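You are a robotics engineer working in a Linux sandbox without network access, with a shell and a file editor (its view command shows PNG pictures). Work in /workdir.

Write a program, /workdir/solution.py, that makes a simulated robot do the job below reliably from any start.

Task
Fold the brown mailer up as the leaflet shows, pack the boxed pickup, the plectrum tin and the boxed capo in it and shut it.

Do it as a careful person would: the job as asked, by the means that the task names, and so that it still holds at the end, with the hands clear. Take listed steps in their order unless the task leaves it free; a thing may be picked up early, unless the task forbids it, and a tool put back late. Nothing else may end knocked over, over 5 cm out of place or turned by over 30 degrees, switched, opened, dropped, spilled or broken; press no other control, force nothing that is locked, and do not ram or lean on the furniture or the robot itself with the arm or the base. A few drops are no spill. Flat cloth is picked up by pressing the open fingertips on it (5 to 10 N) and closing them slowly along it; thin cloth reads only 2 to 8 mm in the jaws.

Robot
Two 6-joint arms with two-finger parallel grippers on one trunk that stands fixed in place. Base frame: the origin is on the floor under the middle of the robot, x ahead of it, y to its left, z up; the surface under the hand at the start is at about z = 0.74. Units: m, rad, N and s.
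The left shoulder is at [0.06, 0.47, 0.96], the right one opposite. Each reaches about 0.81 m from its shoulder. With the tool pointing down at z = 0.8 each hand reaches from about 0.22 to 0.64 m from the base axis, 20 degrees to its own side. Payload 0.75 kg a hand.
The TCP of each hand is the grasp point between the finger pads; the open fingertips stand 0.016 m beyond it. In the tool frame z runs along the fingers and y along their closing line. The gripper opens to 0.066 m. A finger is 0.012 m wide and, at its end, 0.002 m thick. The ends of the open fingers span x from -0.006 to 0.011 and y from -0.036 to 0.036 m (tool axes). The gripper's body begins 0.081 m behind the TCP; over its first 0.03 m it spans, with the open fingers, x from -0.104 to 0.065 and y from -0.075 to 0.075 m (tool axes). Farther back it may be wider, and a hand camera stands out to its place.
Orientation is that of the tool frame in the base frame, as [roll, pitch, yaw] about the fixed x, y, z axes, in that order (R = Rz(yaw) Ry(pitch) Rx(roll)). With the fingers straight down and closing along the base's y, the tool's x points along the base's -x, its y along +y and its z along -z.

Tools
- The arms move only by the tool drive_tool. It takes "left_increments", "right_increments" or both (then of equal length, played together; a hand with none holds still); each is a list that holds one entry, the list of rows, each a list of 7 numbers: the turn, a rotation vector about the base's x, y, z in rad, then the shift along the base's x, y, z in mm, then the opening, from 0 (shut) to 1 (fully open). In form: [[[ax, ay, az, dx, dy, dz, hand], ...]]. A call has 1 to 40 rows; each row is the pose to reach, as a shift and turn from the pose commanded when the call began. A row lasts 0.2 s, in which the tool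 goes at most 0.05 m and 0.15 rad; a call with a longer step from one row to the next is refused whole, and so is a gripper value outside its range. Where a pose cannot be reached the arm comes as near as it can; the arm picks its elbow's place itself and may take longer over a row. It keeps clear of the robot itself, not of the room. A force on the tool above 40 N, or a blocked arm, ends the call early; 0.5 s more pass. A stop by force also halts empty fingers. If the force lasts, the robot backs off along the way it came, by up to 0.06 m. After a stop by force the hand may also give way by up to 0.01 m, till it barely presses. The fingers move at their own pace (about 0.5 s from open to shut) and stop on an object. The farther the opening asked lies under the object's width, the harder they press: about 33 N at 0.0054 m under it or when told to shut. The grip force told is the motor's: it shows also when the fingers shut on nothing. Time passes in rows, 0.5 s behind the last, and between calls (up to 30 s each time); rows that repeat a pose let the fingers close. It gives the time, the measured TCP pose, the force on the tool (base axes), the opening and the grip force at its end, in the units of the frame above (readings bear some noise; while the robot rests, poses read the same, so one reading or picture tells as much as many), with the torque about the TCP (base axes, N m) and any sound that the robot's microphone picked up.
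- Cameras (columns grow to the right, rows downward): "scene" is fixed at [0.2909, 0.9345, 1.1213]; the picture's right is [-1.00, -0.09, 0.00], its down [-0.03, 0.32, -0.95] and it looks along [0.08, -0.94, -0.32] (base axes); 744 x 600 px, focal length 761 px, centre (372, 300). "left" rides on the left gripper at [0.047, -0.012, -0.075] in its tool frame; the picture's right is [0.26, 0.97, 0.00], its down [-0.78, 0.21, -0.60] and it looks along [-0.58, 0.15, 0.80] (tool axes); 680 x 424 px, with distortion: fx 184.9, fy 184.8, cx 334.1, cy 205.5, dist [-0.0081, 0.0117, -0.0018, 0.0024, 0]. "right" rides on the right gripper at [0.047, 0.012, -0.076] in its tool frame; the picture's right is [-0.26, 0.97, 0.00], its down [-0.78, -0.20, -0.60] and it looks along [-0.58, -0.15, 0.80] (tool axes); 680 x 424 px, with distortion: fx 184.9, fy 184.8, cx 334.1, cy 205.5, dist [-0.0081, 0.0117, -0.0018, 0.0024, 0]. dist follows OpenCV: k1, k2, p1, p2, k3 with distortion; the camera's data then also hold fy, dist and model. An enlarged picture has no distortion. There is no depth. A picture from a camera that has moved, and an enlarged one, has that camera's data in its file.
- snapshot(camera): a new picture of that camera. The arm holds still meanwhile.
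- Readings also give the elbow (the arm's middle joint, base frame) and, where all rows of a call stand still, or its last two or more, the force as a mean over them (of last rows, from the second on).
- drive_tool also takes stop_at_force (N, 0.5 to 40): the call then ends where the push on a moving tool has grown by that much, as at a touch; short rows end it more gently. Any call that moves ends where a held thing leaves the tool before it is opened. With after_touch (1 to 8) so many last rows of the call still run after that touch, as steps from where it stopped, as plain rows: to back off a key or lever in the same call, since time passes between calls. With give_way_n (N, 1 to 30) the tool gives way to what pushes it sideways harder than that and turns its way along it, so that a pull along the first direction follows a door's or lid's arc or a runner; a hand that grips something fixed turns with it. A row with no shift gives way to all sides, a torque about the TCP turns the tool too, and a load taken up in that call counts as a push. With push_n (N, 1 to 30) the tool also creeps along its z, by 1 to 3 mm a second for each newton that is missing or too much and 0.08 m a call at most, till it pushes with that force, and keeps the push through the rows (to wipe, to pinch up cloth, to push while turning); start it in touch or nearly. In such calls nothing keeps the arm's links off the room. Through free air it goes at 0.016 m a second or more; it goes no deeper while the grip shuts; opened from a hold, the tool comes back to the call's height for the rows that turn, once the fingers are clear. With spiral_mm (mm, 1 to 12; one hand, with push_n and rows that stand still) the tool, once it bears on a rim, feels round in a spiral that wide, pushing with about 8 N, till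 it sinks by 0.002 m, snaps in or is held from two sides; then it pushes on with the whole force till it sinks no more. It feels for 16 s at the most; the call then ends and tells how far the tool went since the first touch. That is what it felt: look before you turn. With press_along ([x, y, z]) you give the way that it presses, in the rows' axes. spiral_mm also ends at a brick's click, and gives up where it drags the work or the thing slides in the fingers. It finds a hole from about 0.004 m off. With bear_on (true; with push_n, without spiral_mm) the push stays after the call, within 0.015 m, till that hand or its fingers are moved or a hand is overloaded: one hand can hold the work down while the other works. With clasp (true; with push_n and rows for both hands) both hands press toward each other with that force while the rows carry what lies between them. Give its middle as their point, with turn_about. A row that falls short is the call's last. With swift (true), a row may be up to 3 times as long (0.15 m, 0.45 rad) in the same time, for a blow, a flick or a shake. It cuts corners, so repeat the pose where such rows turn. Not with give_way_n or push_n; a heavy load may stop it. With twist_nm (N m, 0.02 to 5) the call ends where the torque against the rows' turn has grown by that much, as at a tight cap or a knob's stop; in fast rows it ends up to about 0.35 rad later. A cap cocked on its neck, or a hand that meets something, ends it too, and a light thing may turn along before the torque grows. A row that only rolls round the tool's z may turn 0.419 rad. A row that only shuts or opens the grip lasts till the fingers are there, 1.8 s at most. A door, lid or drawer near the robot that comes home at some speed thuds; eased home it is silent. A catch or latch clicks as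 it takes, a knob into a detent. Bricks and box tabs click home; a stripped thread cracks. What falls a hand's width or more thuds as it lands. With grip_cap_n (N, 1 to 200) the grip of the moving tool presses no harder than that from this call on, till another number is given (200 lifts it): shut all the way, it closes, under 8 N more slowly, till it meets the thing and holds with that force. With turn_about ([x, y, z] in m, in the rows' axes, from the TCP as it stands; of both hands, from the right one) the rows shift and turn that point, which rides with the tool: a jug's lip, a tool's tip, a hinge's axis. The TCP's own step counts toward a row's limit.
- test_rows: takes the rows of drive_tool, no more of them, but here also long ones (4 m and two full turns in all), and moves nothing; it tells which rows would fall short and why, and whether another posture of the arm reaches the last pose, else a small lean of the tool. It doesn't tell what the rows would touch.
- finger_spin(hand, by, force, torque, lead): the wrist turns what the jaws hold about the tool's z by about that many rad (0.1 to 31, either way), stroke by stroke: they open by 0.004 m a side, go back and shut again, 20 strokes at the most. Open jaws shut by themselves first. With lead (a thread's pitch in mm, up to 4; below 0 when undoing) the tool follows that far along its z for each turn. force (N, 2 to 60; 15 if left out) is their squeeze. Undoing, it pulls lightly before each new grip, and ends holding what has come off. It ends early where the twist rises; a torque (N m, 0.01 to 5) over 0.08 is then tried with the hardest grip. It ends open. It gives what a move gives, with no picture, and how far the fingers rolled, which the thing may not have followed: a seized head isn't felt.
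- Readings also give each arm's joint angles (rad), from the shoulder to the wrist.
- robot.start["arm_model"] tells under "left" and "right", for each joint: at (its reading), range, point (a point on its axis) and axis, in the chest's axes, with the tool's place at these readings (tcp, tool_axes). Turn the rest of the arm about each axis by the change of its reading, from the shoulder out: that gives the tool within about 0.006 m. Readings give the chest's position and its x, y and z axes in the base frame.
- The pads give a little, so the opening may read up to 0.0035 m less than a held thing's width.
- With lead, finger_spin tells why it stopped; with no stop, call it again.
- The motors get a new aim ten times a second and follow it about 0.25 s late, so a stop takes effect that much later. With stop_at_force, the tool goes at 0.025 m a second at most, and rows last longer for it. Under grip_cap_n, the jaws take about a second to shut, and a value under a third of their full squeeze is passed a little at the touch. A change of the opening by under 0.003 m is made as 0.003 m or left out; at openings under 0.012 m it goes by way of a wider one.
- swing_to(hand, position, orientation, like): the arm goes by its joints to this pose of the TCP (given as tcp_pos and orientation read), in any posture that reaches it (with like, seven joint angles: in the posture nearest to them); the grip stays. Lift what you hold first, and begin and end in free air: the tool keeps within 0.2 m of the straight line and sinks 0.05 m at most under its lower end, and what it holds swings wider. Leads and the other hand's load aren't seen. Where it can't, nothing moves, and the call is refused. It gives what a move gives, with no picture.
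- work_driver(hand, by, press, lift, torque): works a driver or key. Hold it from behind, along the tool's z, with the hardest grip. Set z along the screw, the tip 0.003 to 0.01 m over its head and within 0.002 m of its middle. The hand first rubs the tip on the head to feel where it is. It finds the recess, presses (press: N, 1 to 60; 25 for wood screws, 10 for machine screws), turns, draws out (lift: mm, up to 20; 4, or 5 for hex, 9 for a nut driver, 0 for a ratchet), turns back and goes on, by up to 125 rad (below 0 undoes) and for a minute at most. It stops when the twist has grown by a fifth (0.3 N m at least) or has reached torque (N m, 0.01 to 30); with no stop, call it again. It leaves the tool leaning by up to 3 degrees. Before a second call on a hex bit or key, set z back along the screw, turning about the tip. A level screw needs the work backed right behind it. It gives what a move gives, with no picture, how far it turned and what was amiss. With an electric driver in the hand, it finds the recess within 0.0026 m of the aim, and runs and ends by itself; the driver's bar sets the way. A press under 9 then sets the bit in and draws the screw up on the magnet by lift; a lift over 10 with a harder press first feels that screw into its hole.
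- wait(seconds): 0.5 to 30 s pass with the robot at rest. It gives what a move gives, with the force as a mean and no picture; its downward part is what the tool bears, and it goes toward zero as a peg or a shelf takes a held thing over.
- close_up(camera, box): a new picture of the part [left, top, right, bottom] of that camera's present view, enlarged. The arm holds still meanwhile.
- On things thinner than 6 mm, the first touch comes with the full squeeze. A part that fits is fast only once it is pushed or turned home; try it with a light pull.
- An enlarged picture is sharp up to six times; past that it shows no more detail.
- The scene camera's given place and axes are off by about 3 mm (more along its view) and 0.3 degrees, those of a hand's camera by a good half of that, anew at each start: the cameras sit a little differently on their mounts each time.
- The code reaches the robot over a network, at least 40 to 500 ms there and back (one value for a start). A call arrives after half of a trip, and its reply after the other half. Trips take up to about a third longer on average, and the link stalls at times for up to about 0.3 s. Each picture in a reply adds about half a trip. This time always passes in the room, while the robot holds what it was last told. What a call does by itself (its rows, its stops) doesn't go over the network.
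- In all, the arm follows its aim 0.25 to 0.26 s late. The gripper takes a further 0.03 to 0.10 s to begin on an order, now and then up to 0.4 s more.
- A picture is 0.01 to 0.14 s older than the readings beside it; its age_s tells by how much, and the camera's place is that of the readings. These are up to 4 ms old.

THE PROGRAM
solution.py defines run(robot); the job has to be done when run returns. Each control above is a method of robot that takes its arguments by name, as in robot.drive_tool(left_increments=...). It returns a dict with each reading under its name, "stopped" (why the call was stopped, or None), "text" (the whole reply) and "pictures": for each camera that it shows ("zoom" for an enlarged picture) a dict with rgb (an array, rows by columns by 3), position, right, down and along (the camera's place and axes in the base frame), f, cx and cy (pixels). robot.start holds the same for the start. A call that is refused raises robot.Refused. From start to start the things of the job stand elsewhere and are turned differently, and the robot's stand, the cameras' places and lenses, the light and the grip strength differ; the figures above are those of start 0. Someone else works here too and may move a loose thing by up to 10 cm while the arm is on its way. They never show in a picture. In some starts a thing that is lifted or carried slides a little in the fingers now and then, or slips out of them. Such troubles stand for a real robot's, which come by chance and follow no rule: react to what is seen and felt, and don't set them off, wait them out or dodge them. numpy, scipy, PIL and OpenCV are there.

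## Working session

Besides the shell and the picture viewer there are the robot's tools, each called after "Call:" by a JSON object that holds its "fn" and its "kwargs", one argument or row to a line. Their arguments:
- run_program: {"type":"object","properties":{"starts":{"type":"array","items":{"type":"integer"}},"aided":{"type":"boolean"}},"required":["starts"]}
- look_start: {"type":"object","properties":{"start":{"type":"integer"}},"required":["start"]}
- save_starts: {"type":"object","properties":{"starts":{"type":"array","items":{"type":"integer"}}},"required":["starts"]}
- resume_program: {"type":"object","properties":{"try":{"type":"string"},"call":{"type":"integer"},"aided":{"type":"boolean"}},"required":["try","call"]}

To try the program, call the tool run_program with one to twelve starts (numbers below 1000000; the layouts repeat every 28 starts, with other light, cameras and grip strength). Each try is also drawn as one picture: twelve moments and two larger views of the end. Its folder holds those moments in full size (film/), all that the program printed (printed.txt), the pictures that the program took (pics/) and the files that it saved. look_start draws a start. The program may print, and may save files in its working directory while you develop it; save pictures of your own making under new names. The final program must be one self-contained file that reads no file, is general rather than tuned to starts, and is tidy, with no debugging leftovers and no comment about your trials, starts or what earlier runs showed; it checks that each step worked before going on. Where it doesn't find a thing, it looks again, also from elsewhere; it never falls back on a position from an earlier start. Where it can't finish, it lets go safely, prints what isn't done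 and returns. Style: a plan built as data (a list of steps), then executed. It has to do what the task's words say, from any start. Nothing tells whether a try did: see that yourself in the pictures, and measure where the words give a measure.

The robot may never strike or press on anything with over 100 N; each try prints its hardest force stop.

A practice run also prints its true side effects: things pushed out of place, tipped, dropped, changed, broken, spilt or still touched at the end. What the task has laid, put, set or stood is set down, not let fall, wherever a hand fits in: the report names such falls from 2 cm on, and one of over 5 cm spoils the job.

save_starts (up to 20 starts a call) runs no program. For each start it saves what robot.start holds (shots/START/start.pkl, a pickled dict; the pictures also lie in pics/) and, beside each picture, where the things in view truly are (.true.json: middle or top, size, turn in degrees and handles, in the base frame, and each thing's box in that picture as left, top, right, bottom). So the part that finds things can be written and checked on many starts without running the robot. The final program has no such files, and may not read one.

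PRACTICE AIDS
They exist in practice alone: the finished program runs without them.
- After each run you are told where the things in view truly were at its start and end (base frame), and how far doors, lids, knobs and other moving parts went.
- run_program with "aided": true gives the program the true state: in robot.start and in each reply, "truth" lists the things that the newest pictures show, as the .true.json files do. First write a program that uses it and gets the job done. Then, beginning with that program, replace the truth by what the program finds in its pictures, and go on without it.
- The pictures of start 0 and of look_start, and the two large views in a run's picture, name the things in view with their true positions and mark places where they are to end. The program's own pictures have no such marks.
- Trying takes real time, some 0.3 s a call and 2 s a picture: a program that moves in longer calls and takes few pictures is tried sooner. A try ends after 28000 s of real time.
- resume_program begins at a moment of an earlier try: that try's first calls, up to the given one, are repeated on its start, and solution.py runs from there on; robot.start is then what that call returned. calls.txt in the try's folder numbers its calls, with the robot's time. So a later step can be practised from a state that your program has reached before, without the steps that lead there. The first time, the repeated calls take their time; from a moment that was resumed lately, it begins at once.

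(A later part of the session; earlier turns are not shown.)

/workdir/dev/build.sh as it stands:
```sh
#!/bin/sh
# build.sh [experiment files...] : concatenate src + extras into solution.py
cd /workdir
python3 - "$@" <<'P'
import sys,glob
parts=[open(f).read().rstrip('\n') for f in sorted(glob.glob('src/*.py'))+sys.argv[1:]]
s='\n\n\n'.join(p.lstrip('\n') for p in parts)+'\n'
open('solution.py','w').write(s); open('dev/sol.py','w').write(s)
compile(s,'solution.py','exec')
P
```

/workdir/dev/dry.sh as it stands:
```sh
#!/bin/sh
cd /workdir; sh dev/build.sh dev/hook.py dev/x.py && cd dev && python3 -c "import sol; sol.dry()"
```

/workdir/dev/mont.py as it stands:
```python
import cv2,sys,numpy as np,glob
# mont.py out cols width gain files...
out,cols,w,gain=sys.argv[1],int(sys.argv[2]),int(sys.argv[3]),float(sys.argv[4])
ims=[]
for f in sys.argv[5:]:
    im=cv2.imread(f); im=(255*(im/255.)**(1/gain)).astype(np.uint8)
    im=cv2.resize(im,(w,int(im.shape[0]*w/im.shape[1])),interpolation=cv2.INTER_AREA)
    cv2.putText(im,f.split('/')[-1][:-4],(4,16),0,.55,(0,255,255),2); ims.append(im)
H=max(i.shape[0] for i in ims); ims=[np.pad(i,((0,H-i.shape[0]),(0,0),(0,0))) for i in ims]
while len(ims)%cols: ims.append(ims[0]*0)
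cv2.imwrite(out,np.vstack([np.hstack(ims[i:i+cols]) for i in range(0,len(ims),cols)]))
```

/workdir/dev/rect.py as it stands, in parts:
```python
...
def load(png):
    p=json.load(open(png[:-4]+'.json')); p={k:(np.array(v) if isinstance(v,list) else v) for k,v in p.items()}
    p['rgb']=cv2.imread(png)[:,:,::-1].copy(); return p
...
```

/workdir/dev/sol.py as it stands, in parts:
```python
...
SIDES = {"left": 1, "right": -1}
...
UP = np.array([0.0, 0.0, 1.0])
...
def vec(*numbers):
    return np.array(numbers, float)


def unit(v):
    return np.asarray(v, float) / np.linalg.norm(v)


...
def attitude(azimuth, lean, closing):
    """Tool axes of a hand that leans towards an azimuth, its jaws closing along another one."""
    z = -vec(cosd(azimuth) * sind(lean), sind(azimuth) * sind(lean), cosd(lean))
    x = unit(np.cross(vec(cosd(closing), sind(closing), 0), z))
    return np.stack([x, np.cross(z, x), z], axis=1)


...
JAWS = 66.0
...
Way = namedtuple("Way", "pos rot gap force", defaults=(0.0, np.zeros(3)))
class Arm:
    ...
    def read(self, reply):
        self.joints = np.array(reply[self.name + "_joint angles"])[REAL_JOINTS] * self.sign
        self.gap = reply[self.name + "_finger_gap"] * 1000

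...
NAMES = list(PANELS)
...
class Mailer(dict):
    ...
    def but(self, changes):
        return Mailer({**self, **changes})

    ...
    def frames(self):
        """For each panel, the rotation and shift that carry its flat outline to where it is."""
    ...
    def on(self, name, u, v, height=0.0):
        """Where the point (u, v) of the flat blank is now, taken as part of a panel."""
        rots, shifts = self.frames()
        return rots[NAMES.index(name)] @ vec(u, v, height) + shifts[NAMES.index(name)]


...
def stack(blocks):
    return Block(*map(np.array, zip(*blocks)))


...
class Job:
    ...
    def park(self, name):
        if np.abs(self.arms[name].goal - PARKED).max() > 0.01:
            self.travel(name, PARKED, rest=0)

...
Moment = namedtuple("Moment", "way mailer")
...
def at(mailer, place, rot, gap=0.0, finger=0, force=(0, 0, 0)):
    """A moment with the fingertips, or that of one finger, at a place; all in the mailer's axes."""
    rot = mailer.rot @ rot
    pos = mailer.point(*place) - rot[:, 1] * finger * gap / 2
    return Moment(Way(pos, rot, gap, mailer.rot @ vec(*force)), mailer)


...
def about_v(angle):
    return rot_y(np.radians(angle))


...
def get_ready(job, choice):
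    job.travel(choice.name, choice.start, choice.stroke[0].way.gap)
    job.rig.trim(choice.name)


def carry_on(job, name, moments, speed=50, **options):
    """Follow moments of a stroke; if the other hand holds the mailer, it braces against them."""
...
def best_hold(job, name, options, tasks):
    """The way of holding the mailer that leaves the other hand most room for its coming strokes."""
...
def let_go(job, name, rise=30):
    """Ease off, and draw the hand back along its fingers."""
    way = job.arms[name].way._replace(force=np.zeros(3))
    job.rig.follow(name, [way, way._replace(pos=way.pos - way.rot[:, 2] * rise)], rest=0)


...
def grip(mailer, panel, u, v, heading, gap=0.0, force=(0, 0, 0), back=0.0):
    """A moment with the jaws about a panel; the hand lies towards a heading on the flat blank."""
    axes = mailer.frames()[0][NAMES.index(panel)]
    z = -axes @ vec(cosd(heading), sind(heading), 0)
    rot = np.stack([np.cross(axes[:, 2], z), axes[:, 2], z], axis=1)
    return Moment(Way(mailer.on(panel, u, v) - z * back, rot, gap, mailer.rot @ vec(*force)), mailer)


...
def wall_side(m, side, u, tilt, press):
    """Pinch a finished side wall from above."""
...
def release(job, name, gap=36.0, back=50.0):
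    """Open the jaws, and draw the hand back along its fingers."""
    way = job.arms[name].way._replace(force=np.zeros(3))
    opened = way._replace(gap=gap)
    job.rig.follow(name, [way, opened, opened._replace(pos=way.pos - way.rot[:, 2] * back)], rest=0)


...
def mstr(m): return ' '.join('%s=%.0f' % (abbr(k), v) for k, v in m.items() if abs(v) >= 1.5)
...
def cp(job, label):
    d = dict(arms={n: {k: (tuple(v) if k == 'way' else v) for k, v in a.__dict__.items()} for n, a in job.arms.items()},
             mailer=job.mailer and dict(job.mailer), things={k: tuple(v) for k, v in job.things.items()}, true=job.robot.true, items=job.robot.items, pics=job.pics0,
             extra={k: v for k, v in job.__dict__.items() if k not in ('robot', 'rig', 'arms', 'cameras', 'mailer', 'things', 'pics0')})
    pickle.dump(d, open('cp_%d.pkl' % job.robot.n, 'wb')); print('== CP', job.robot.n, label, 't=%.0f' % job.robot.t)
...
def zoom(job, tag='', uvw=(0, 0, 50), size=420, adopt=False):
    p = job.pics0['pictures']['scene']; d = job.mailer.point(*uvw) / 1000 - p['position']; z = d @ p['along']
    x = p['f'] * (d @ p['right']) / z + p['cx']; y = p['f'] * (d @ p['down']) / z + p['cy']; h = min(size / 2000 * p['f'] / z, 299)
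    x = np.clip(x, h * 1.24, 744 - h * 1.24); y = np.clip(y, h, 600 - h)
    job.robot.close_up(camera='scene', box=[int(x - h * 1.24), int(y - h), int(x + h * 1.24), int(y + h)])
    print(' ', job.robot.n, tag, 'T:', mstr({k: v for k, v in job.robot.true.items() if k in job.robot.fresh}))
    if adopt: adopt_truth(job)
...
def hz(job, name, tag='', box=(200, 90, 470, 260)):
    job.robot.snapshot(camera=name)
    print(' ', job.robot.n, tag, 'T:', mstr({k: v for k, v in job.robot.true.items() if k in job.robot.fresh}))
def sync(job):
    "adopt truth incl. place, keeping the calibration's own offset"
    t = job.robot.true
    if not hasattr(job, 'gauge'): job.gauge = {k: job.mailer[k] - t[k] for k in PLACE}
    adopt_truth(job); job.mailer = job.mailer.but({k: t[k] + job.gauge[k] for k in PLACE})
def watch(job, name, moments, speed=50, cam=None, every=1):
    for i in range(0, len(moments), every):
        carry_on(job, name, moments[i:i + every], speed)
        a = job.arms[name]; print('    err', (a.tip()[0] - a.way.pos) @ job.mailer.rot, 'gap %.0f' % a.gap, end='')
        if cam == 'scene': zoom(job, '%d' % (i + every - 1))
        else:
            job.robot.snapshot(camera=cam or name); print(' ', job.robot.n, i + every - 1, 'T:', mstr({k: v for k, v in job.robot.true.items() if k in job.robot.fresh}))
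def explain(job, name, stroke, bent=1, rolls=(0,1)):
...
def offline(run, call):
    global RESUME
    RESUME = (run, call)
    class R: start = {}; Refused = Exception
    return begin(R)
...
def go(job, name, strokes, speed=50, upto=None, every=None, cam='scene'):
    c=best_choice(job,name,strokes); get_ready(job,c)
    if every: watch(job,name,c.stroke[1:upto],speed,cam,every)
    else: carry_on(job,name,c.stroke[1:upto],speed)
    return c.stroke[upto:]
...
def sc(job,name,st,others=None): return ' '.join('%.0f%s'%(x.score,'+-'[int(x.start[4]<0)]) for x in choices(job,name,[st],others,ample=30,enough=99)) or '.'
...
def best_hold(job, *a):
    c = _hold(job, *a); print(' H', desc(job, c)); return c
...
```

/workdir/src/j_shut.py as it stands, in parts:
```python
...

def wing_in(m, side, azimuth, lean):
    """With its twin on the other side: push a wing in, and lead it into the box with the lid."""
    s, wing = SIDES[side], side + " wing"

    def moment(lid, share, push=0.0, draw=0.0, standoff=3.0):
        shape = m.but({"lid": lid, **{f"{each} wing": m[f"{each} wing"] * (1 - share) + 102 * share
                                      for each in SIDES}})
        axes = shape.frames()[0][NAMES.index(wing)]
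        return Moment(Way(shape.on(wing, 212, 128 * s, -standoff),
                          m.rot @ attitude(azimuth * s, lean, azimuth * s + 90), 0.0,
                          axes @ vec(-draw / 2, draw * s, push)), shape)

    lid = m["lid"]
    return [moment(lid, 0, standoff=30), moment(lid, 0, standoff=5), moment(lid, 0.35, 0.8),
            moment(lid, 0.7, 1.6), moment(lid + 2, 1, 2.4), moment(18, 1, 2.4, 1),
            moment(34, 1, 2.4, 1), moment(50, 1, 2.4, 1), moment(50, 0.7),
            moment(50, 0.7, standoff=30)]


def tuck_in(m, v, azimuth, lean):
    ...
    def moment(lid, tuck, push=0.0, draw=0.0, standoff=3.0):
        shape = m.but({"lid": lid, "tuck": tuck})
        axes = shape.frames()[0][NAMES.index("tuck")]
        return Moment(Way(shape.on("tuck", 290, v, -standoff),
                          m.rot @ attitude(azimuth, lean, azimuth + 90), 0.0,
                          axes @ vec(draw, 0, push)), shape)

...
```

View /workdir/dev/m.png

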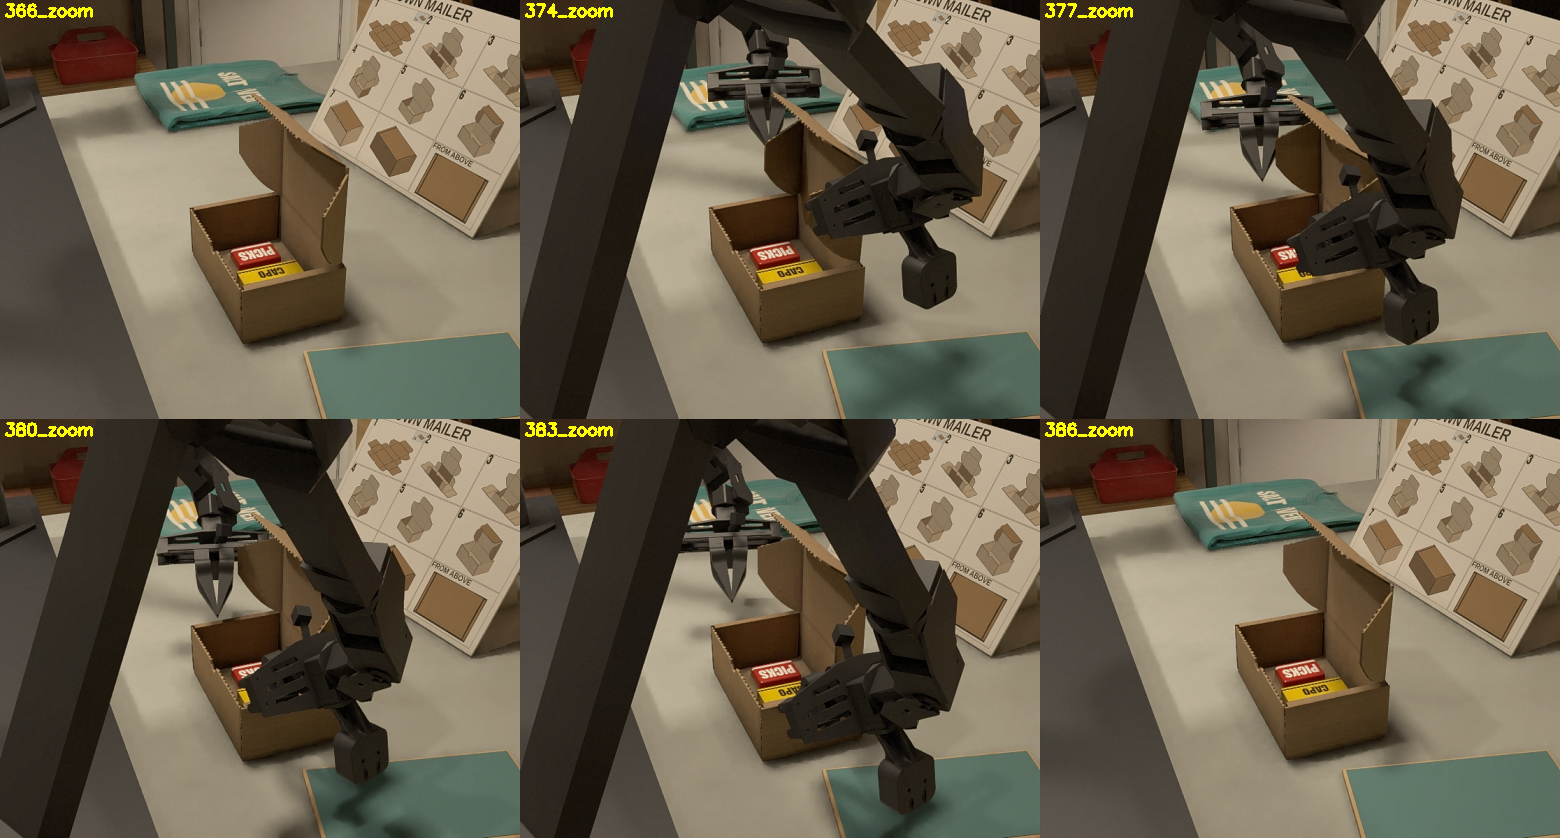

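```bash
cd /workdir
python3 - <<'P'
s=open('src/j_shut.py').read()
s=s[:s.index('def wing_in')]+'''def wing_squeeze(m, side, slant, lid_peak=0.0):
    """One finger rolls a wing on, and the jaws squeeze it flat; they may then bend the lid too."""
    s, wing = SIDES[side], side + " wing"

    def moment(angle, gap, load=0.0, lid=m["lid"], back=0.0, standoff=3.0):
        shape = m.but({wing: angle, "lid": lid})
        rot = grip(shape, "lid", 0, 0, s * (90 - slant)).way.rot
        tip = shape.on(wing, 200, 125 * s, -standoff) - rot[:, 2] * back
        onward = shape.frames()[0][NAMES.index(wing)][:, 2]
        return Moment(Way(tip - rot[:, 1] * gap / 2, rot, gap, onward * load), shape)

    start, lid = m[wing], m["lid"] + lid_peak / 2
    bend = [moment(174, 0, lid=m["lid"] + share * lid_peak, standoff=-1.5)
            for share in (0, 0.25, 0.5, 0.75, 1, 0.75, 0.5)] if lid_peak else []
    return ([moment(start - 8, 60, back=40), moment(start - 8, 60), moment(72, 66, 1.2),
             moment(97, 66, 2.7), moment(120, 50, 3), moment(140, 36, 2), moment(156, 24, 1),
             moment(174, 0, standoff=-1.5)] + bend
            + [moment(angle, gap, lid=lid) for angle, gap in ((152, 28), (122, 46), (90, 52))]
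            + [moment(90, 52, lid=lid, back=45)])


def lid_shut(m, lean):
    """Open jaws take the edge between lid and tuck flap, lead the flap in and press the lid home."""
    def moment(lid, tuck, on_lid=0.0, on_tuck=0.0, free=False, rise=0.0):
        shape = m.but({"lid": lid, "tuck": tuck})
        normals = shape.frames()[0][[NAMES.index("lid"), NAMES.index("tuck")], :, 2]
        rear = shape.on("lid", 222, 0, -2.5)
        span = m.rot @ vec(62, 0, 0) if free else rear - shape.on("tuck", 290, 0, -2.5)
        y, x = unit(span), m.rot[:, 1]
        rot = np.stack([x, y, np.cross(x, y)], axis=1) @ about_v(lean)
        return Moment(Way(rear - span / 2 + UP * rise, rot, np.linalg.norm(span),
                          vec(on_lid, on_tuck) @ normals), shape)

    lid, tuck = max(m["lid"], 40), m["tuck"]
    return [moment(lid, tuck, rise=45), moment(lid, tuck), moment(50, tuck + 8, 0.5, 0.4),
            moment(51, 80, 0.4, 1.6), moment(52, 100, 0.6, 2.6), moment(53, 119, 1.6, 3.4),
            moment(60, 119, 2, 3.4), moment(67, 116, 2.2, 3.2), moment(70, 108, 3, free=True),
            moment(80, 100, 4, free=True), moment(90, 90, 5, free=True),
            moment(91, 90, 12, free=True), moment(90, 90, free=True),
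            moment(90, 90, free=True, rise=45)]
'''
open('src/j_shut.py','w').write(s)
P
cat > dev/x.py <<'E'
RESUME = ('070_start2',307)
def hold_side(job,name,*tasks):
    c=best_hold(job,name,[wall_side(job.mailer,name,u,t,8) for u,t in ((-10,25),(-25,25),(-30,35),(-20,15))],tasks); get_ready(job,c); carry_on(job,name,c.stroke[1:],40)
def squeezes(m,side,peak=0): return [wing_squeeze(m,side,sl,peak) for sl in (30,20,40,10)]
def experiment(job):
    job.mailer=job.mailer.but({'right wing':50,'left wing':50,'lid':0})
    hold_side(job,'left',squeezes(job.mailer,'right'))
    rest=go(job,'right',squeezes(job.mailer,'right'),40,upto=5); zoom(job,'120',(0,0,110),500)
    carry_on(job,'right',rest[:3],30,rest=2); zoom(job,'flat',(0,0,110),500); carry_on(job,'right',rest[3:]); hz(job,'right'); job.park('right')
    release(job,'left'); job.park('left'); cp(job,'right wing')
    hold_side(job,'right',squeezes(job.mailer,'left'))
    rest=go(job,'left',squeezes(job.mailer,'left',68),40,upto=8); release(job,'right'); job.park('right'); zoom(job,'flat',(0,0,110),500); cp(job,'squeezed')
    carry_on(job,'left',rest[:5],40); zoom(job,'lid',(0,0,110),500); carry_on(job,'left',rest[5:],40); hz(job,'left'); job.park('left'); zoom(job,'free',(0,0,110),500); sync(job); cp(job,'half')
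    rest=go(job,'right',[lid_shut(job.mailer,l) for l in (0,15,-15,30,-30)],35,upto=2)
    watch(job,'right',rest[:10],25,'scene',2); cp(job,'pressed'); carry_on(job,'right',rest[10:]); hz(job,'right'); job.park('right'); zoom(job,'end'); job.robot.wait(seconds=20); zoom(job,'later')
E
sh dev/dry.sh | grep -v via
```

```text
 H left 15 at [-10.  95.  42.] lean 25 az 180 close -90 cam [ 0.9 -0.   0.4] q345 [0.4 0.9 1.7]
  right 15 at [  62. -101.  140.] lean 60 az -89 close -0 cam [0.  0.5 0.9] q345 [1.3 1.1 1. ]
== right wing t=68 front=89 back=89 tuck=55 LFE=90 LBE=90 LW=50 LO=90 LT=93 LI=86 RFE=90 RBE=90 RW=90 RO=90 RT=78 RI=102 x=368 y=-42
 H right 11 at [-30. -95.  42.] lean 35 az -180 close 90 cam [-0.8  0.  -0.6] q345 [-0.9  0.7  1.8]
  left 14 at [ 62. 101. 140.] lean 70 az 90 close 180 cam [ 0.  -0.3  0.9] q345 [-1.7  1.1 -0.8]
== squeezed t=103 front=89 back=89 tuck=55 LFE=90 LBE=90 LW=174 LO=90 LT=93 LI=86 RFE=90 RBE=90 RW=90 RO=90 RT=78 RI=102 x=368 y=-42
== half t=124 front=89 back=89 lid=34 tuck=55 LFE=90 LBE=90 LW=90 LO=90 LT=93 LI=86 RFE=90 RBE=90 RW=90 RO=90 RT=78 RI=102 x=368 y=-42
  right 15 at [-33.   0. 136.] lean 6 az -0 close -180 cam [-0. -1.  0.] q345 [ 0.3  1.9 -0.6]
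== pressed t=143 front=89 back=89 lid=91 tuck=90 LFE=90 LBE=90 LW=90 LO=90 LT=93 LI=86 RFE=90 RBE=90 RW=90 RO=90 RT=78 RI=102 x=368 y=-42
cpu 1 s, robot 155 s
```

Call:
{"fn": "resume_program", "kwargs": {
  "try": "070_start2",
  "call": 307,
  "aided": true
}}

```text
start 2: the program ran to its end; ended at 1099 s after 48 calls; force stops 0; side effects: wj order board was pushed out of place; picture: runs/071_start2/film.png
truly, at the start (base frame, m): brown mailer middle [0.307, 0.152, 0.741], turned -79.0 degrees; boxed pickup middle [0.437, -0.263, 0.758], turned -101.0 degrees; brown mailer inside top [0.311, 0.153, 0.743], turned -79.0 degrees; plectrum tin middle [0.358, -0.243, 0.756], turned -110.0 degrees; boxed capo middle [0.282, -0.224, 0.756], turned -99.0 degrees; brown mailer back wall middle [0.402, 0.17, 0.741], turned to -0.0 degrees (shut 90.0, open 0.0); brown mailer right outer wall middle [0.331, 0.021, 0.741], turned to 0.0 degrees (shut 90.0, open 0.0); brown mailer right back ear middle [0.423, 0.049, 0.741], turned to 0.0 degrees (shut 90.0, open 0.0); brown mailer right wall top middle [0.338, -0.018, 0.741], turned to 0.0 degrees (shut 90.0, open 0.0); brown mailer front wall middle [0.212, 0.135, 0.741], turned to 0.0 degrees (shut 90.0, open 0.0); brown mailer right front ear middle [0.235, 0.014, 0.741], turned to -0.0 degrees (shut 90.0, open 0.0); brown mailer right inner wall middle [0.345, -0.055, 0.741], turned to 0.0 degrees (shut 90.0, open 0.0); brown mailer lid middle [0.496, 0.188, 0.741], turned to -0.0 degrees (shut 90.0, open 0.0); brown mailer right lid wing middle [0.517, 0.076, 0.741], turned to 0.0 degrees (shut 90.0, open 0.0); brown mailer left outer wall middle [0.282, 0.284, 0.741], turned to 0.0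 degrees (shut 90.0, open 0.0); brown mailer left back ear middle [0.378, 0.29, 0.741], turned to 0.0 degrees (shut 90.0, open 0.0)
truly, at the end (base frame, m): brown mailer middle [0.402, -0.06, 0.741], turned -91.0 degrees; boxed pickup middle [0.407, -0.111, 0.753], turned -179.0 degrees; plectrum tin middle [0.41, -0.012, 0.751], turned 179.0 degrees; boxed capo middle [0.41, -0.063, 0.751], turned 178.0 degrees
truly, parts that move: brown mailer back wall turns from 90 (shut) to 0 (open) degrees: -0 at the start, -0 to 91.1 on the way, 90.8 at the end; brown mailer right outer wall turns from 90 (shut) to 0 (open) degrees: 0 at the start, 0 to 90.3 on the way, 89.8 at the end; brown mailer right back ear turns from 90 (shut) to 0 (open) degrees: 0 at the start, 0 to 89.9 on the way, 89.9 at the end; brown mailer right wall top turns from 90 (shut) to 0 (open) degrees: 0 at the start, 0 to 78.5 on the way, 77.1 at the end; brown mailer front wall turns from 90 (shut) to 0 (open) degrees: 0 at the start, 0 to 91 on the way, 91 at the end; brown mailer right front ear turns from 90 (shut) to 0 (open) degrees: -0 at the start, -0 to 89.9 on the way, 89.6 at the end; brown mailer right inner wall turns from 90 (shut) to 0 (open) degrees: 0 at the start, 0 to 102.3 on the way, 102.2 at the end; brown mailer lid turns from 90 (shut) to 0 (open) degrees: -0 at the start, -5.7 to 87.4 on the way, 64.7 at the end
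 H left 15 at [-10.  95.  42.] lean 25 az 180 close -90 cam [ 0.9 -0.   0.4] q345 [0.4 0.9 1.7]
  right 15 at [  62. -101.  140.] lean 60 az -89 close -0 cam [0.  0.5 0.9] q345 [1.3 1.1 1. ]
  314 120 T: x=373 y=-45 RBE=90 RT=78 front=89 lid=-2 RW=119 LO=90 LBE=90 LT=93 LI=87 LW=50 tuck=55
  316 flat T: x=374 y=-44 RBE=90 RT=78 front=90 RW=172 LO=90 LBE=90 LT=93 LI=87 LW=49 tuck=54
  318  T: x=374 y=-44 back=89 RO=90 RBE=90 RT=78 front=90 RW=92 LO=90 LBE=90 LT=93 LI=87 LW=49
== CP 321 right wing t=1010
 H right 11 at [-30. -95.  42.] lean 35 az -180 close 90 cam [-0.8  0.  -0.6] q345 [-0.9  0.7  1.8]
  left 14 at [ 62. 101. 140.] lean 70 az 90 close 180 cam [ 0.  -0.3  0.9] q345 [-1.7  1.1 -0.8]
  330 flat T: x=371 y=-54 back=90 RT=77 front=89 RW=91 LO=90 LBE=90 LT=92 LI=87 LW=172 tuck=54
== CP 330 squeezed t=1038
  332 lid T: x=371 y=-55 back=91 RT=77 front=89 lid=64 RW=91 LO=90 LBE=90 LT=92 LI=87 LW=172 tuck=54
  334  T: x=372 y=-57 back=91 RT=77 front=89 lid=29 RW=91 LO=90 LBE=90 LT=92 LI=87 LW=103 tuck=54
  336 free T: x=372 y=-57
== CP 336 half t=1051
  right 15 at [-33.   0. 136.] lean 6 az -0 close -180 cam [-0. -1.  0.] q345 [ 0.3  1.8 -0.7]
    err [-0.4  0.2 -1.2] gap 55  341 1 T: x=373 y=-56 back=91 RT=77 front=89 RFE=90 RI=102 lid=51 RW=91 LT=92 LI=87 LW=103 tuck=76
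    err [ 5.3 -3.5 -0.6] gap 40  343 3 T: x=401 y=-60 RO=90 RT=77 front=90 RFE=90 RI=102 lid=59 RW=91 LO=90 LT=92 LI=87 LW=103 tuck=80
    err [ 7.2 -3.9 -0.7] gap 40  345 5 T: x=402 y=-60 RO=90 RT=77 front=90 RFE=90 RI=102 lid=70 RW=91 LO=90 LT=92 LI=87 LW=103 tuck=78
    err [ 1.  -2.2 -3.1] gap 62  347 7 T: x=401 y=-60 RO=90 RT=77 front=90 RFE=90 RI=102 lid=81 RW=91 LO=90 LT=92 LI=87 LW=103 tuck=55
    err [ 1.5 -2.5  0.7] gap 61  349 9 T: x=401 y=-60 RO=90 RT=77 front=91 RFE=90 RI=102 lid=87 RW=91 LO=90 LT=92 LI=87 LW=103 tuck=33
== CP 349 pressed t=1070
  351  T: x=401 y=-60 RO=90 RT=77 front=91 RFE=90 RI=102 lid=65 RW=91 LO=90 LT=92 LI=87 LW=103 tuck=43
  353 end T: x=402 y=-60
  355 later T: x=402 y=-60
```

```bash
cd /workdir
python3 - <<'P'
s=open('src/j_shut.py').read()
s=s.replace('def lid_shut(m, lean):','''def back_stop(m, side, lean, azimuth):
    """Shut fingers stand on the table behind the back wall, so that the mailer cannot slide away."""
    s = SIDES[side]
    return [at(m, (68 + away, 68 * s, height), attitude(azimuth * s, lean, azimuth * s),
               force=-UP * press)
            for away, height, press in ((20, 30, 0), (12, 9, 0), (0, 7, 0), (0, 0, 0), (0, 0, 10))]


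def lid_shut(m, v, lean):''').replace('"lid", 222, 0,','"lid", 222, v,').replace('"tuck", 290, 0,','"tuck", 290, v,')
open('src/j_shut.py','w').write(s)
P
cat > dev/x.py <<'E'
RESUME = ('071_start2',336)
def experiment(job):
    work=[lid_shut(job.mailer,v,l) for v in (55,45) for l in (15,-15,30,-30,40,-40)]
    c=best_hold(job,'left',[back_stop(job.mailer,'left',l,az) for l in (50,58,42) for az in (72,60)],[work]); get_ready(job,c); carry_on(job,'left',c.stroke[1:],30)
    rest=go(job,'right',work,35,upto=2); cp(job,'ready')
    watch(job,'right',rest[:6],25,'scene',1); cp(job,'in'); watch(job,'right',rest[6:10],25,'scene',2); cp(job,'pressed'); carry_on(job,'right',rest[10:]); hz(job,'right'); job.park('right'); let_go(job,'left'); job.park('left'); zoom(job,'end'); job.robot.wait(seconds=20); hz(job,'right','later')
E
sh dev/dry.sh | grep -v via
```

```text
Traceback (most recent call last):
  File "/workdir/dev/sol.py", line 1489, in dry
    try: experiment(job)
         ~~~~~~~~~~^^^^^
  File "/workdir/dev/sol.py", line 1522, in experiment
    c=best_hold(job,'left',[back_stop(job.mailer,'left',l,az) for l in (50,58,42) for az in (72,60)],[work]); get_ready(job,c); carry_on(job,'left',c.stroke[1:],30)
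  File "/workdir/dev/sol.py", line 1503, in best_hold
    c = _hold(job, *a); print(' H', desc(job, c)); return c
  File "/workdir/dev/sol.py", line 981, in best_hold
    raise Failed(f"no room for the {name} hand to hold the mailer")
sol.Failed: no room for the left hand to hold the mailer

cpu 0 s, robot 0 s
```

```bash
cd /workdir/dev; cat > t7.py <<'E'
from sol import *
import sol
job=offline('071_start2',336); m=job.mailer; print(mstr(m))
for l in (15,-15,30,-30,40,-40): print(l, sc(job,'right',lid_shut(m,55,l)))
for l in (42,50,58,66):
    print(l,[sc(job,'left',back_stop(m,'left',l,az)) for az in (85,72,60,45)])
explain(job,'left',back_stop(m,'left',50,72),1,(0,1))
E
python3 t7.py
```

```text
front=89 back=89 lid=34 tuck=55 LFE=90 LBE=90 LW=90 LO=90 LT=93 LI=86 RFE=90 RBE=90 RW=90 RO=90 RT=78 RI=102 x=367 y=-55
15 .
-15 .
30 .
-30 .
40 .
-40 .
42 ['14+ 2-', '18+ 7- 2+ -6-', '6+ 3+ 1- -4-', '.']
50 ['2+ 1+ -4- -5-', '2+ 1+ -4- -5-', '1+ -4-', '.']
58 ['.', '.', '.', '.']
66 ['.', '.', '.', '.']
 roll
   [88. 68. 30.] [-0.57, 1.01, 1.1, -1.11, 1.02, 0.32] around 75 #24 card 27 #21 other 568
   [80. 68.  9.] [-0.57, 1.04, 1.13, -1.14, 0.99, 0.37] around 76 #24 card 6 #21 other 578
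   [68. 68.  7.] [-0.59, 1.01, 1.2, -1.17, 0.96, 0.4] around 85 #38 card 4 #21 other 577
   [68. 68.  0.] [-0.59, 1.03, 1.19, -1.17, 0.95, 0.41] around 84 #24 card -3 #21 other 581
   [68. 68.  0.] [-0.59, 1.03, 1.19, -1.17, 0.95, 0.41] around 84 #24 card -3 #21 other 581
 roll
   [88. 68. 30.] [-0.57, 0.99, 1.15, -1.12, 1.01, -2.8] around 85 #38 card 27 #18 other 568
   [80. 68.  9.] [-0.58, 1.02, 1.18, -1.16, 0.97, -2.75] around 85 #38 card 6 #18 other 578
   [68. 68.  7.] [-0.59, 0.99, 1.25, -1.18, 0.95, -2.71] around 85 #38 card 4 #18 other 577
   [68. 68.  0.] [-0.59, 1.01, 1.24, -1.19, 0.94, -2.7] around 85 #38 card -3 #18 other 581
   [68. 68.  0.] [-0.59, 1.01, 1.24, -1.19, 0.94, -2.7] around 85 #38 card -3 #18 other 581
```

```bash
cd /workdir/dev; cat > t7.py <<'E'
from sol import *
job=offline('071_start2',336); m=job.mailer
for v in (0,20,40,55): print(v,[sc(job,'right',lid_shut(m,v,l)) for l in (0,15,-15,30,-30)])
explain(job,'right',lid_shut(m,55,15),1,(0,1))
E
python3 t7.py
```

```text
0 ['30+', '.', '.', '.', '.']
20 ['17+', '.', '.', '.', '.']
40 ['.', '.', '.', '.', '.']
55 ['.', '.', '.', '.', '.']
 roll
   [-21.  55. 199.] [0.84, 0.73, 0.88, 0.44, 1.56, 2.47] around 85 #38 card 98 #24 other 425
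   [-21.  55. 154.] [0.84, 0.75, 0.99, 0.45, 1.44, 2.41] around 85 #38 card 54 #24 other 445
   [-33.  55. 136.] [0.94, 0.6, 1.28, 0.26, 1.11, 2.44] around 85 #38 card 52 #24 other 448
   [-31.  55. 129.] [1.0, 0.54, 1.41, 0.09, 0.92, 2.54] around 85 #38 card 48 #24 other 450
   [-28.  55. 123.] [1.08, 0.49, 1.54, -0.22, 0.74, 2.76] around 85 #38 card 44 #24 other 439
   unreach [-22.7  55.  119.3]
   [-28.  55. 109.] [1.21, 0.51, 1.71, -0.95, 0.62, -2.86] around 51 #18 card 41 #24 other 425
   [-33.  55.  97.] [1.25, 0.54, 1.75, -1.16, 0.65, -2.64] around 30 #18 card 41 #24 other 421
   [-51.  55. 107.] [1.0, 0.57, 1.44, 0.18, 0.92, 2.5] around 85 #38 card 59 #24 other 445
   [-55.  55.  92.] [1.01, 0.58, 1.47, 0.18, 0.87, 2.5] around 85 #38 card 64 #24 other 443
   [-58.  55.  77.] [1.01, 0.6, 1.49, 0.19, 0.83, 2.49] around 79 #13 card 69 #24 other 442
   [-58.  55.  75.] [1.01, 0.61, 1.49, 0.19, 0.83, 2.49] around 79 #13 card 70 #24 other 442
   [-58.  55.  77.] [1.01, 0.6, 1.49, 0.19, 0.83, 2.49] around 79 #13 card 69 #24 other 442
   [-58.  55. 122.] [1.01, 0.53, 1.44, 0.17, 0.94, 2.52] around 85 #38 card 114 #24 other 441
 roll
   [-21.  55. 199.] [0.85, 0.76, 0.82, 0.44, 1.59, -0.66] around 85 #38 card 90 #22 other 365
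   [-21.  55. 154.] [0.85, 0.77, 0.94, 0.45, 1.46, -0.71] around 85 #38 card 47 #22 other 383
   [-33.  55. 136.] [0.94, 0.62, 1.24, 0.26, 1.13, -0.69] around 85 #38 card 45 #22 other 381
   [-31.  55. 129.] [1.01, 0.55, 1.38, 0.08, 0.94, -0.59] around 85 #38 card 41 #22 other 384
   [-28.  55. 123.] [1.09, 0.51, 1.51, -0.22, 0.75, -0.38] around 85 #38 card 36 #22 other 390
   [-23.  55. 119.] [1.16, 0.5, 1.62, -0.64, 0.65, -0.01] around 77 #21 card 33 #22 other 376
   [-28.  55. 109.] [1.22, 0.52, 1.68, -0.93, 0.64, 0.27] around 51 #21 card 33 #22 other 366
   [-33.  55.  97.] [1.26, 0.55, 1.72, -1.14, 0.66, 0.48] around 30 #21 card 34 #22 other 360
   [-51.  55. 107.] [1.01, 0.58, 1.4, 0.17, 0.93, -0.63] around 85 #38 card 51 #22 other 395
   [-55.  55.  92.] [1.02, 0.6, 1.43, 0.18, 0.89, -0.63] around 85 #38 card 56 #22 other 398
   [-58.  55.  77.] [1.02, 0.62, 1.45, 0.18, 0.85, -0.64] around 80 #5 card 62 #22 other 397
   [-58.  55.  75.] [1.02, 0.62, 1.45, 0.18, 0.85, -0.64] around 79 #5 card 62 #22 other 397
   [-58.  55.  77.] [1.02, 0.62, 1.45, 0.18, 0.85, -0.64] around 80 #5 card 62 #22 other 397
   [-58.  55. 122.] [1.02, 0.55, 1.41, 0.17, 0.96, -0.61] around 85 #38 card 107 #22 other 388
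```

```bash
cd /workdir; python3 - <<'P'
s=open('src/j_shut.py').read()
s=s[:s.index('def lid_shut')]+'''def lid_shut(m, v, lean):
    """Open jaws take the edge between lid and tuck flap, lead the flap in and press the lid home."""
    def moment(lid, tuck, on_lid=0.0, on_tuck=0.0, free=0.0, rise=0.0):
        shape = m.but({"lid": lid, "tuck": tuck})
        normals = shape.frames()[0][[NAMES.index("lid"), NAMES.index("tuck")], :, 2]
        rear = shape.on("lid", 217, v, -2.5)
        span = (1 - free) * (rear - shape.on("tuck", 290, v, -2.5)) + free * JAWS * m.rot[:, 0]
        y, x = unit(span), m.rot[:, 1]
        rot = np.stack([x, y, np.cross(x, y)], axis=1) @ about_v(lean)
        gap = min(np.linalg.norm(span), JAWS)
        return Moment(Way(rear - y * gap / 2 + UP * rise, rot, gap, vec(on_lid, on_tuck) @ normals),
                      shape)

    lid, tuck = max(m["lid"], 40), m["tuck"]
    return [moment(lid, tuck, rise=45), moment(lid, tuck), moment(50, tuck + 8, 0.5, 0.4),
            moment(51, 80, 0.4, 1.6), moment(52, 100, 0.6, 2.6), moment(53, 119, 1.6, 3.6),
            moment(60, 119, 2, 3.6), moment(67, 116, 2.2, 3.4), moment(69, 108, 3, free=0.5),
            moment(72, 108, 3, free=1), moment(80, 100, 4, free=1), moment(90, 90, 5, free=1),
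            moment(91, 90, 12, free=1), moment(90, 90, free=1), moment(90, 90, free=1, rise=45)]
'''
open('src/j_shut.py','w').write(s)
P
sed -i 's/for l in (15,-15,30,-30,40,-40)/for l in (0,15,-15,30,-30)/; s/for l in (50,58,42) for az in (72,60)/for l in (42,35) for az in (72,80)/; s/rest\[6:10\],25,.scene.,2/rest[6:11],25,"scene",2/; s/rest\[10:\]/rest[11:]/' dev/x.py; sh dev/dry.sh | grep -v via; cd dev; python3 t7.py | head -4
```

```text
 H left 14 at [68. 68.  7.] lean 42 az 72 close 72 cam [-1.   0.3  0. ] q345 [-0.9  1.   0.2]
  right 14 at [-31.  55. 134.] lean 17 az -62 close 180 cam [-0.  -1.  -0.3] q345 [ 0.5  1.6 -0.7]
== ready t=21 front=89 back=89 lid=40 tuck=55 LFE=90 LBE=90 LW=90 LO=90 LT=93 LI=86 RFE=90 RBE=90 RW=90 RO=90 RT=78 RI=102 x=367 y=-55
== in t=28 front=89 back=89 lid=67 tuck=116 LFE=90 LBE=90 LW=90 LO=90 LT=93 LI=86 RFE=90 RBE=90 RW=90 RO=90 RT=78 RI=102 x=367 y=-55
== pressed t=35 front=89 back=89 lid=91 tuck=90 LFE=90 LBE=90 LW=90 LO=90 LT=93 LI=86 RFE=90 RBE=90 RW=90 RO=90 RT=78 RI=102 x=367 y=-55
cpu 0 s, robot 59 s
0 ['28+', '23+', '.', '.', '.']
20 ['11+', '25+', '.', '.', '.']
40 ['.', '28+', '.', '.', '.']
55 ['.', '30+', '.', '.', '.']
```

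Call:
{"fn": "resume_program", "kwargs": {
  "try": "071_start2",
  "call": 336,
  "aided": true
}}

```text
start 2: the program ran to its end; ended at 1118 s after 32 calls; force stops 0; side effects: wj order board was pushed out of place; picture: runs/072_start2/film.png
truly, at the start (base frame, m): brown mailer middle [0.307, 0.152, 0.741], turned -79.0 degrees; boxed pickup middle [0.437, -0.263, 0.758], turned -101.0 degrees; brown mailer inside top [0.311, 0.153, 0.743], turned -79.0 degrees; plectrum tin middle [0.358, -0.243, 0.756], turned -110.0 degrees; boxed capo middle [0.282, -0.224, 0.756], turned -99.0 degrees; brown mailer back wall middle [0.402, 0.17, 0.741], turned to -0.0 degrees (shut 90.0, open 0.0); brown mailer right outer wall middle [0.331, 0.021, 0.741], turned to 0.0 degrees (shut 90.0, open 0.0); brown mailer right back ear middle [0.423, 0.049, 0.741], turned to 0.0 degrees (shut 90.0, open 0.0); brown mailer right wall top middle [0.338, -0.018, 0.741], turned to 0.0 degrees (shut 90.0, open 0.0); brown mailer front wall middle [0.212, 0.135, 0.741], turned to 0.0 degrees (shut 90.0, open 0.0); brown mailer right front ear middle [0.235, 0.014, 0.741], turned to -0.0 degrees (shut 90.0, open 0.0); brown mailer right inner wall middle [0.345, -0.055, 0.741], turned to 0.0 degrees (shut 90.0, open 0.0); brown mailer lid middle [0.496, 0.188, 0.741], turned to -0.0 degrees (shut 90.0, open 0.0); brown mailer right lid wing middle [0.517, 0.076, 0.741], turned to 0.0 degrees (shut 90.0, open 0.0); brown mailer left outer wall middle [0.282, 0.284, 0.741], turned to 0.0 degrees (shut 90.0, open 0.0); brown mailer left back ear middle [0.378, 0.29, 0.741], turned to 0.0 degrees (shut 90.0, open 0.0)
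truly, at the end (base frame, m): brown mailer middle [0.37, -0.059, 0.741], turned -85.0 degrees; boxed pickup middle [0.379, -0.109, 0.753], turned -174.0 degrees; brown mailer inside top [0.374, -0.058, 0.743], turned -85.0 degrees; plectrum tin middle [0.373, -0.01, 0.751], turned -176.0 degrees; boxed capo middle [0.379, -0.061, 0.751], turned -176.0 degrees
truly, parts that move: brown mailer back wall turns from 90 (shut) to 0 (open) degrees: -0 at the start, -0 to 91.1 on the way, 91 at the end; brown mailer right outer wall turns from 90 (shut) to 0 (open) degrees: 0 at the start, 0 to 90.3 on the way, 89.7 at the end; brown mailer right back ear turns from 90 (shut) to 0 (open) degrees: 0 at the start, 0 to 0 on the way, 0 at the end; brown mailer right wall top turns from 90 (shut) to 0 (open) degrees: 0 at the start, 0 to 78 on the way, 77.1 at the end; brown mailer front wall turns from 90 (shut) to 0 (open) degrees: 0 at the start, 0 to 89.5 on the way, 89.3 at the end; brown mailer right front ear turns from 90 (shut) to 0 (open) degrees: -0 at the start, -0 to -0 on the way, -0 at the end; brown mailer right inner wall turns from 90 (shut) to 0 (open) degrees: 0 at the start, 0 to 102.2 on the way, 102.2 at the end; brown mailer lid turns from 90 (shut) to 0 (open) degrees: -0 at the start, -2 to 91.2 on the way, 91.2 at the end
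 H left 14 at [68. 68.  7.] lean 42 az 72 close 72 cam [-1.   0.3  0. ] q345 [-0.9  1.   0.2]
  right 14 at [-31.  55. 134.] lean 17 az -62 close 180 cam [-0.  -1.  -0.3] q345 [ 0.5  1.6 -0.7]
== CP 342 ready t=1068
    err [-0.7 -0.7 -0. ] gap 66  344 0 T: x=368 y=-57 yaw=2 back=91 RT=77 front=89 lid=48 RW=91 LO=90 LBE=90 LT=92 LI=87 LW=103 tuck=68
    err [-0.9 -0.9 -0.4] gap 59  346 1 T: x=368 y=-57 yaw=2 back=90 RT=77 front=89 lid=50 RW=91 LO=90 LBE=90 LT=92 LI=87 LW=103 tuck=86
    err [-0.  -0.7  0.1] gap 51  348 2 T: x=369 y=-57 yaw=3 back=90 RT=77 front=89 lid=52 RW=91 LO=90 LBE=90 LT=92 LI=87 LW=103 tuck=107
    err [-7.7 -0.  -1.8] gap 42  350 3 T: x=370 y=-58 yaw=3 back=90 RT=77 front=89 lid=56 RW=91 LO=90 LBE=90 LT=92 LI=87 LW=103 tuck=114
    err [-7.8 -0.4 -4.4] gap 42  352 4 T: x=370 y=-58 yaw=3 back=89 RT=77 front=89 lid=64 RW=91 LO=90 LBE=90 LT=92 LI=87 LW=103 tuck=114
    err [-5.7 -1.  -3.1] gap 42  354 5 T: x=370 y=-58 yaw=3 back=89 RT=77 front=89 lid=70 RW=91 LO=90 LBE=90 LT=92 LI=87 LW=103 tuck=114
== CP 354 in t=1078
    err [ 0.6 -5.2 -3.8] gap 66  356 1 T: x=370 y=-59 yaw=5 back=91 RT=77 front=89 lid=70 RW=91 LO=90 LBE=90 LT=92 LI=87 LW=103 tuck=104
    err [ 0.  -5.5 -5. ] gap 66  358 3 T: x=370 y=-59 yaw=5 back=91 RT=77 front=89 lid=91 RW=91 LO=90 LBE=90 LT=92 LI=87 LW=103 tuck=88
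    err [ 0.3 -5.4 -4.2] gap 66  360 5 T: x=370 y=-59 yaw=5 back=91 RT=77 front=89 lid=91 RW=91 LO=90 LBE=90 LT=92 LI=87 LW=103 tuck=88
== CP 360 pressed t=1084
  362  T: x=370 y=-59 yaw=5 back=91 RT=77 front=89 lid=91 LO=90 LBE=90 LT=92 LFE=90 LI=87 LW=103 tuck=88
  366 end T: x=370 y=-59 yaw=5
  368 later T: x=370 y=-59 yaw=5
```

```bash
cd /workdir/runs/072_start2/pics; ls | grep png | tr '\n' ' '; python3 /workdir/dev/mont.py /workdir/dev/m.png 3 480 1.3 $(ls *_zoom.png | sed -n '3p;5p;6p;8p;10p') $(ls *_right.png | tail -1); tail -12 ../calls.txt | cut -c1-150; grep -i -c click ../printed.txt
```

```text
400_zoom.png 408_zoom.png 410_zoom.png 412_zoom.png 415_zoom.png 417_zoom.png 419_zoom.png 421_zoom.png 423_zoom.png 425_zoom.png 427_right.png 431_zoom.png 433_right.png 357 1082.0 s drive_tool
358 1082.1 s close_up
359 1083.5 s drive_tool
360 1083.6 s close_up
361 1086.5 s drive_tool
362 1086.6 s snapshot
363 1091.0 s drive_tool
364 1093.0 s drive_tool
365 1097.4 s drive_tool
366 1097.5 s close_up
367 1118.2 s wait
368 1118.2 s snapshot
0
```

View /workdir/dev/m.png

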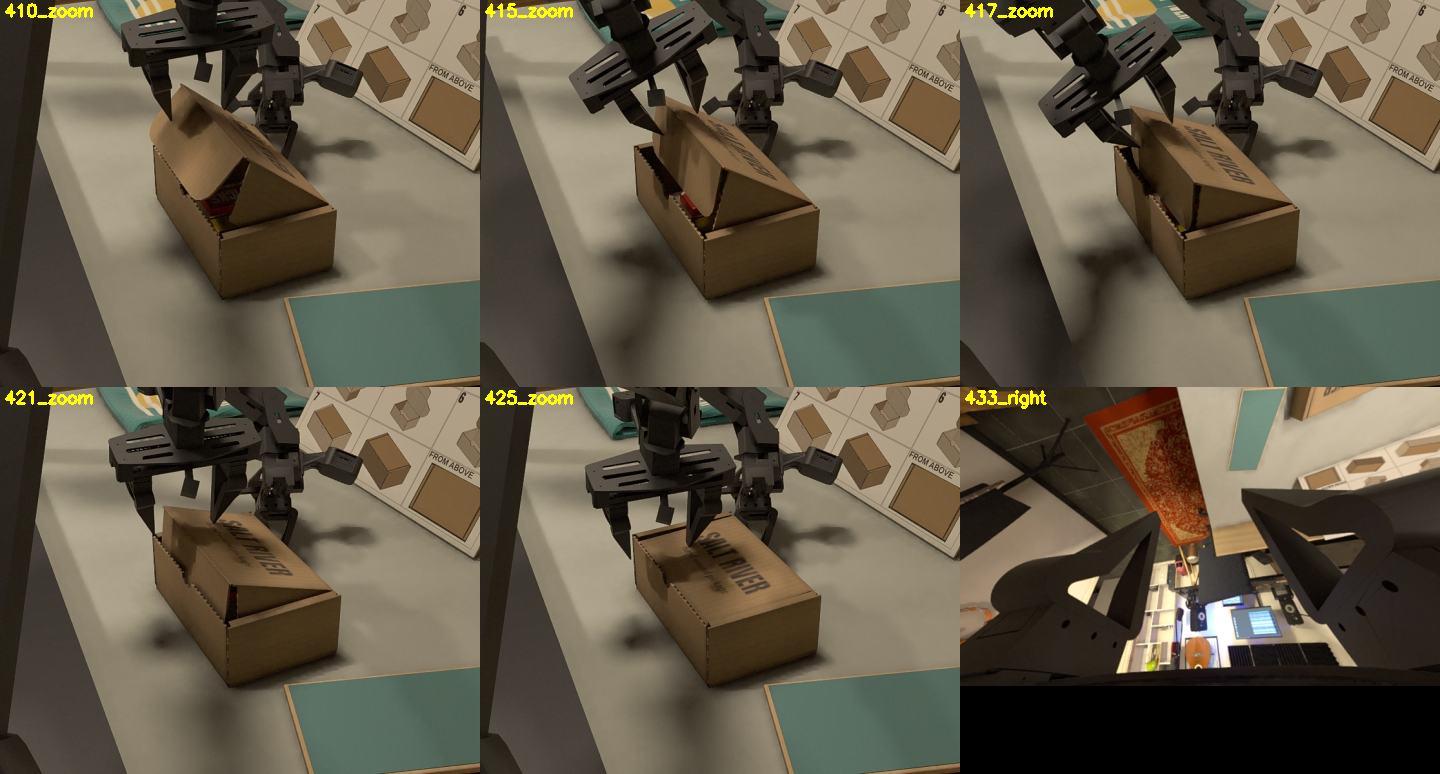

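```bash
cd /workdir
cat dev/lay.py; ls shots | tr '\n' ' '; ls shots/2 shots/2/pics; python3 - <<'P'
import json,glob
t=json.load(open(glob.glob('/workdir/shots/2/pics/*scene.true.json')[0])); 
T=t if isinstance(t,list) else t.get('things',t)
for x in T:
    if not x['name'].startswith('brown mailer '): print(x)
P
```

```text
import sys,pickle,json; sys.path.insert(0,'dev')
from sol import *
from rect import project
tiles=[];L={}
G=np.stack(np.meshgrid(np.arange(800,100,-4.),np.arange(700,-480,-4.),[740.],indexing='ij'),-1)[:,:,0]
px=lambda P:np.int32(np.c_[(700-P[:,1])/4,(800-P[:,0])/4])
for s in range(28):
    st=pickle.load(open(f'shots/{s}/start.pkl','rb'))
    T={t['name']:t for c in ('scene','left','right') for t in json.load(open(f'shots/{s}/pics/000_{c}.true.json'))['things']}
    ims=[]
    for c in('left','right','scene'):
        p={k:(np.array(v) if isinstance(v,(list,tuple)) else v) for k,v in st['pictures'][c].items()}
        uv=project(p,G/1000).astype(np.float32); ims.append(cv2.remap(p['rgb'],uv,None,1))
    im=ims[2].copy()
    for o in ims[1::-1]:
        m=o.astype(int).sum(2)>150; im[m]=o[m]
    m=T['brown mailer']; M=flat_mailer(m['centre'][0]*1000,m['centre'][1]*1000,m['yaw']+90); L[s]={'M':dict(M)}
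    for n,P in PANELS.items(): cv2.polylines(im,[px(np.array([M.point(*a,0) for a in P.outline]))],True,(255,255,0))
    for n in('order board','boxed pickup','plectrum tin','boxed capo'):
        if n in T:
            t=T[n]; c=np.array(t['centre'])*1000; h=np.array(t['size'])*500; R=rot_z(np.radians(t['yaw'])); L[s][n]=(R,c,h)
            cv2.polylines(im,[px(np.array([c+R@(h*[a,b,0]) for a,b in((1,1),(1,-1),(-1,-1),(-1,1))]))],True,(255,0,255))
    cv2.putText(im,str(s),(3,16),0,.6,(0,255,255),2); tiles.append(np.pad(im,((0,3),(0,3),(0,0))))
tiles+=[tiles[0]*0]*2
cv2.imwrite('dev/m.png',np.vstack([np.hstack(tiles[i:i+6]) for i in range(0,30,6)])[:,:,::-1]); pickle.dump(L,open('dev/layouts.pkl','wb'))
0 1 10 11 12 13 14 15 16 17 18 19 2 20 21 22 23 24 25 26 27 3 4 5 6 7 8 9 shots/2:
pics
start.pkl

shots/2/pics:
000_left.json
000_left.png
000_left.true.json
000_right.json
000_right.png
000_right.true.json
000_scene.json
000_scene.png
000_scene.true.json
{'name': 'brown mailer', 'centre': [0.307, 0.152, 0.741], 'size': [0.196, 0.123, 0.003], 'yaw': -79.0, 'tilt': 0, 'foot_top_z': [0.74, 0.743], 'box': [191, 293, 343, 384]}
{'name': 'boxed pickup', 'centre': [0.437, -0.263, 0.758], 'size': [0.095, 0.042, 0.021], 'yaw': -101.0, 'tilt': 0, 'foot_top_z': [0.748, 0.769], 'box': [481, 459, 561, 551]}
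{'name': 'plectrum tin', 'centre': [0.358, -0.243, 0.756], 'size': [0.058, 0.042, 0.016], 'yaw': -110.0, 'tilt': 0, 'foot_top_z': [0.748, 0.764], 'box': [407, 486, 459, 541]}
{'name': 'boxed capo', 'centre': [0.282, -0.224, 0.756], 'size': [0.08, 0.03, 0.017], 'yaw': -99.0, 'tilt': 0, 'foot_top_z': [0.748, 0.765], 'box': [323, 483, 373, 562]}
```

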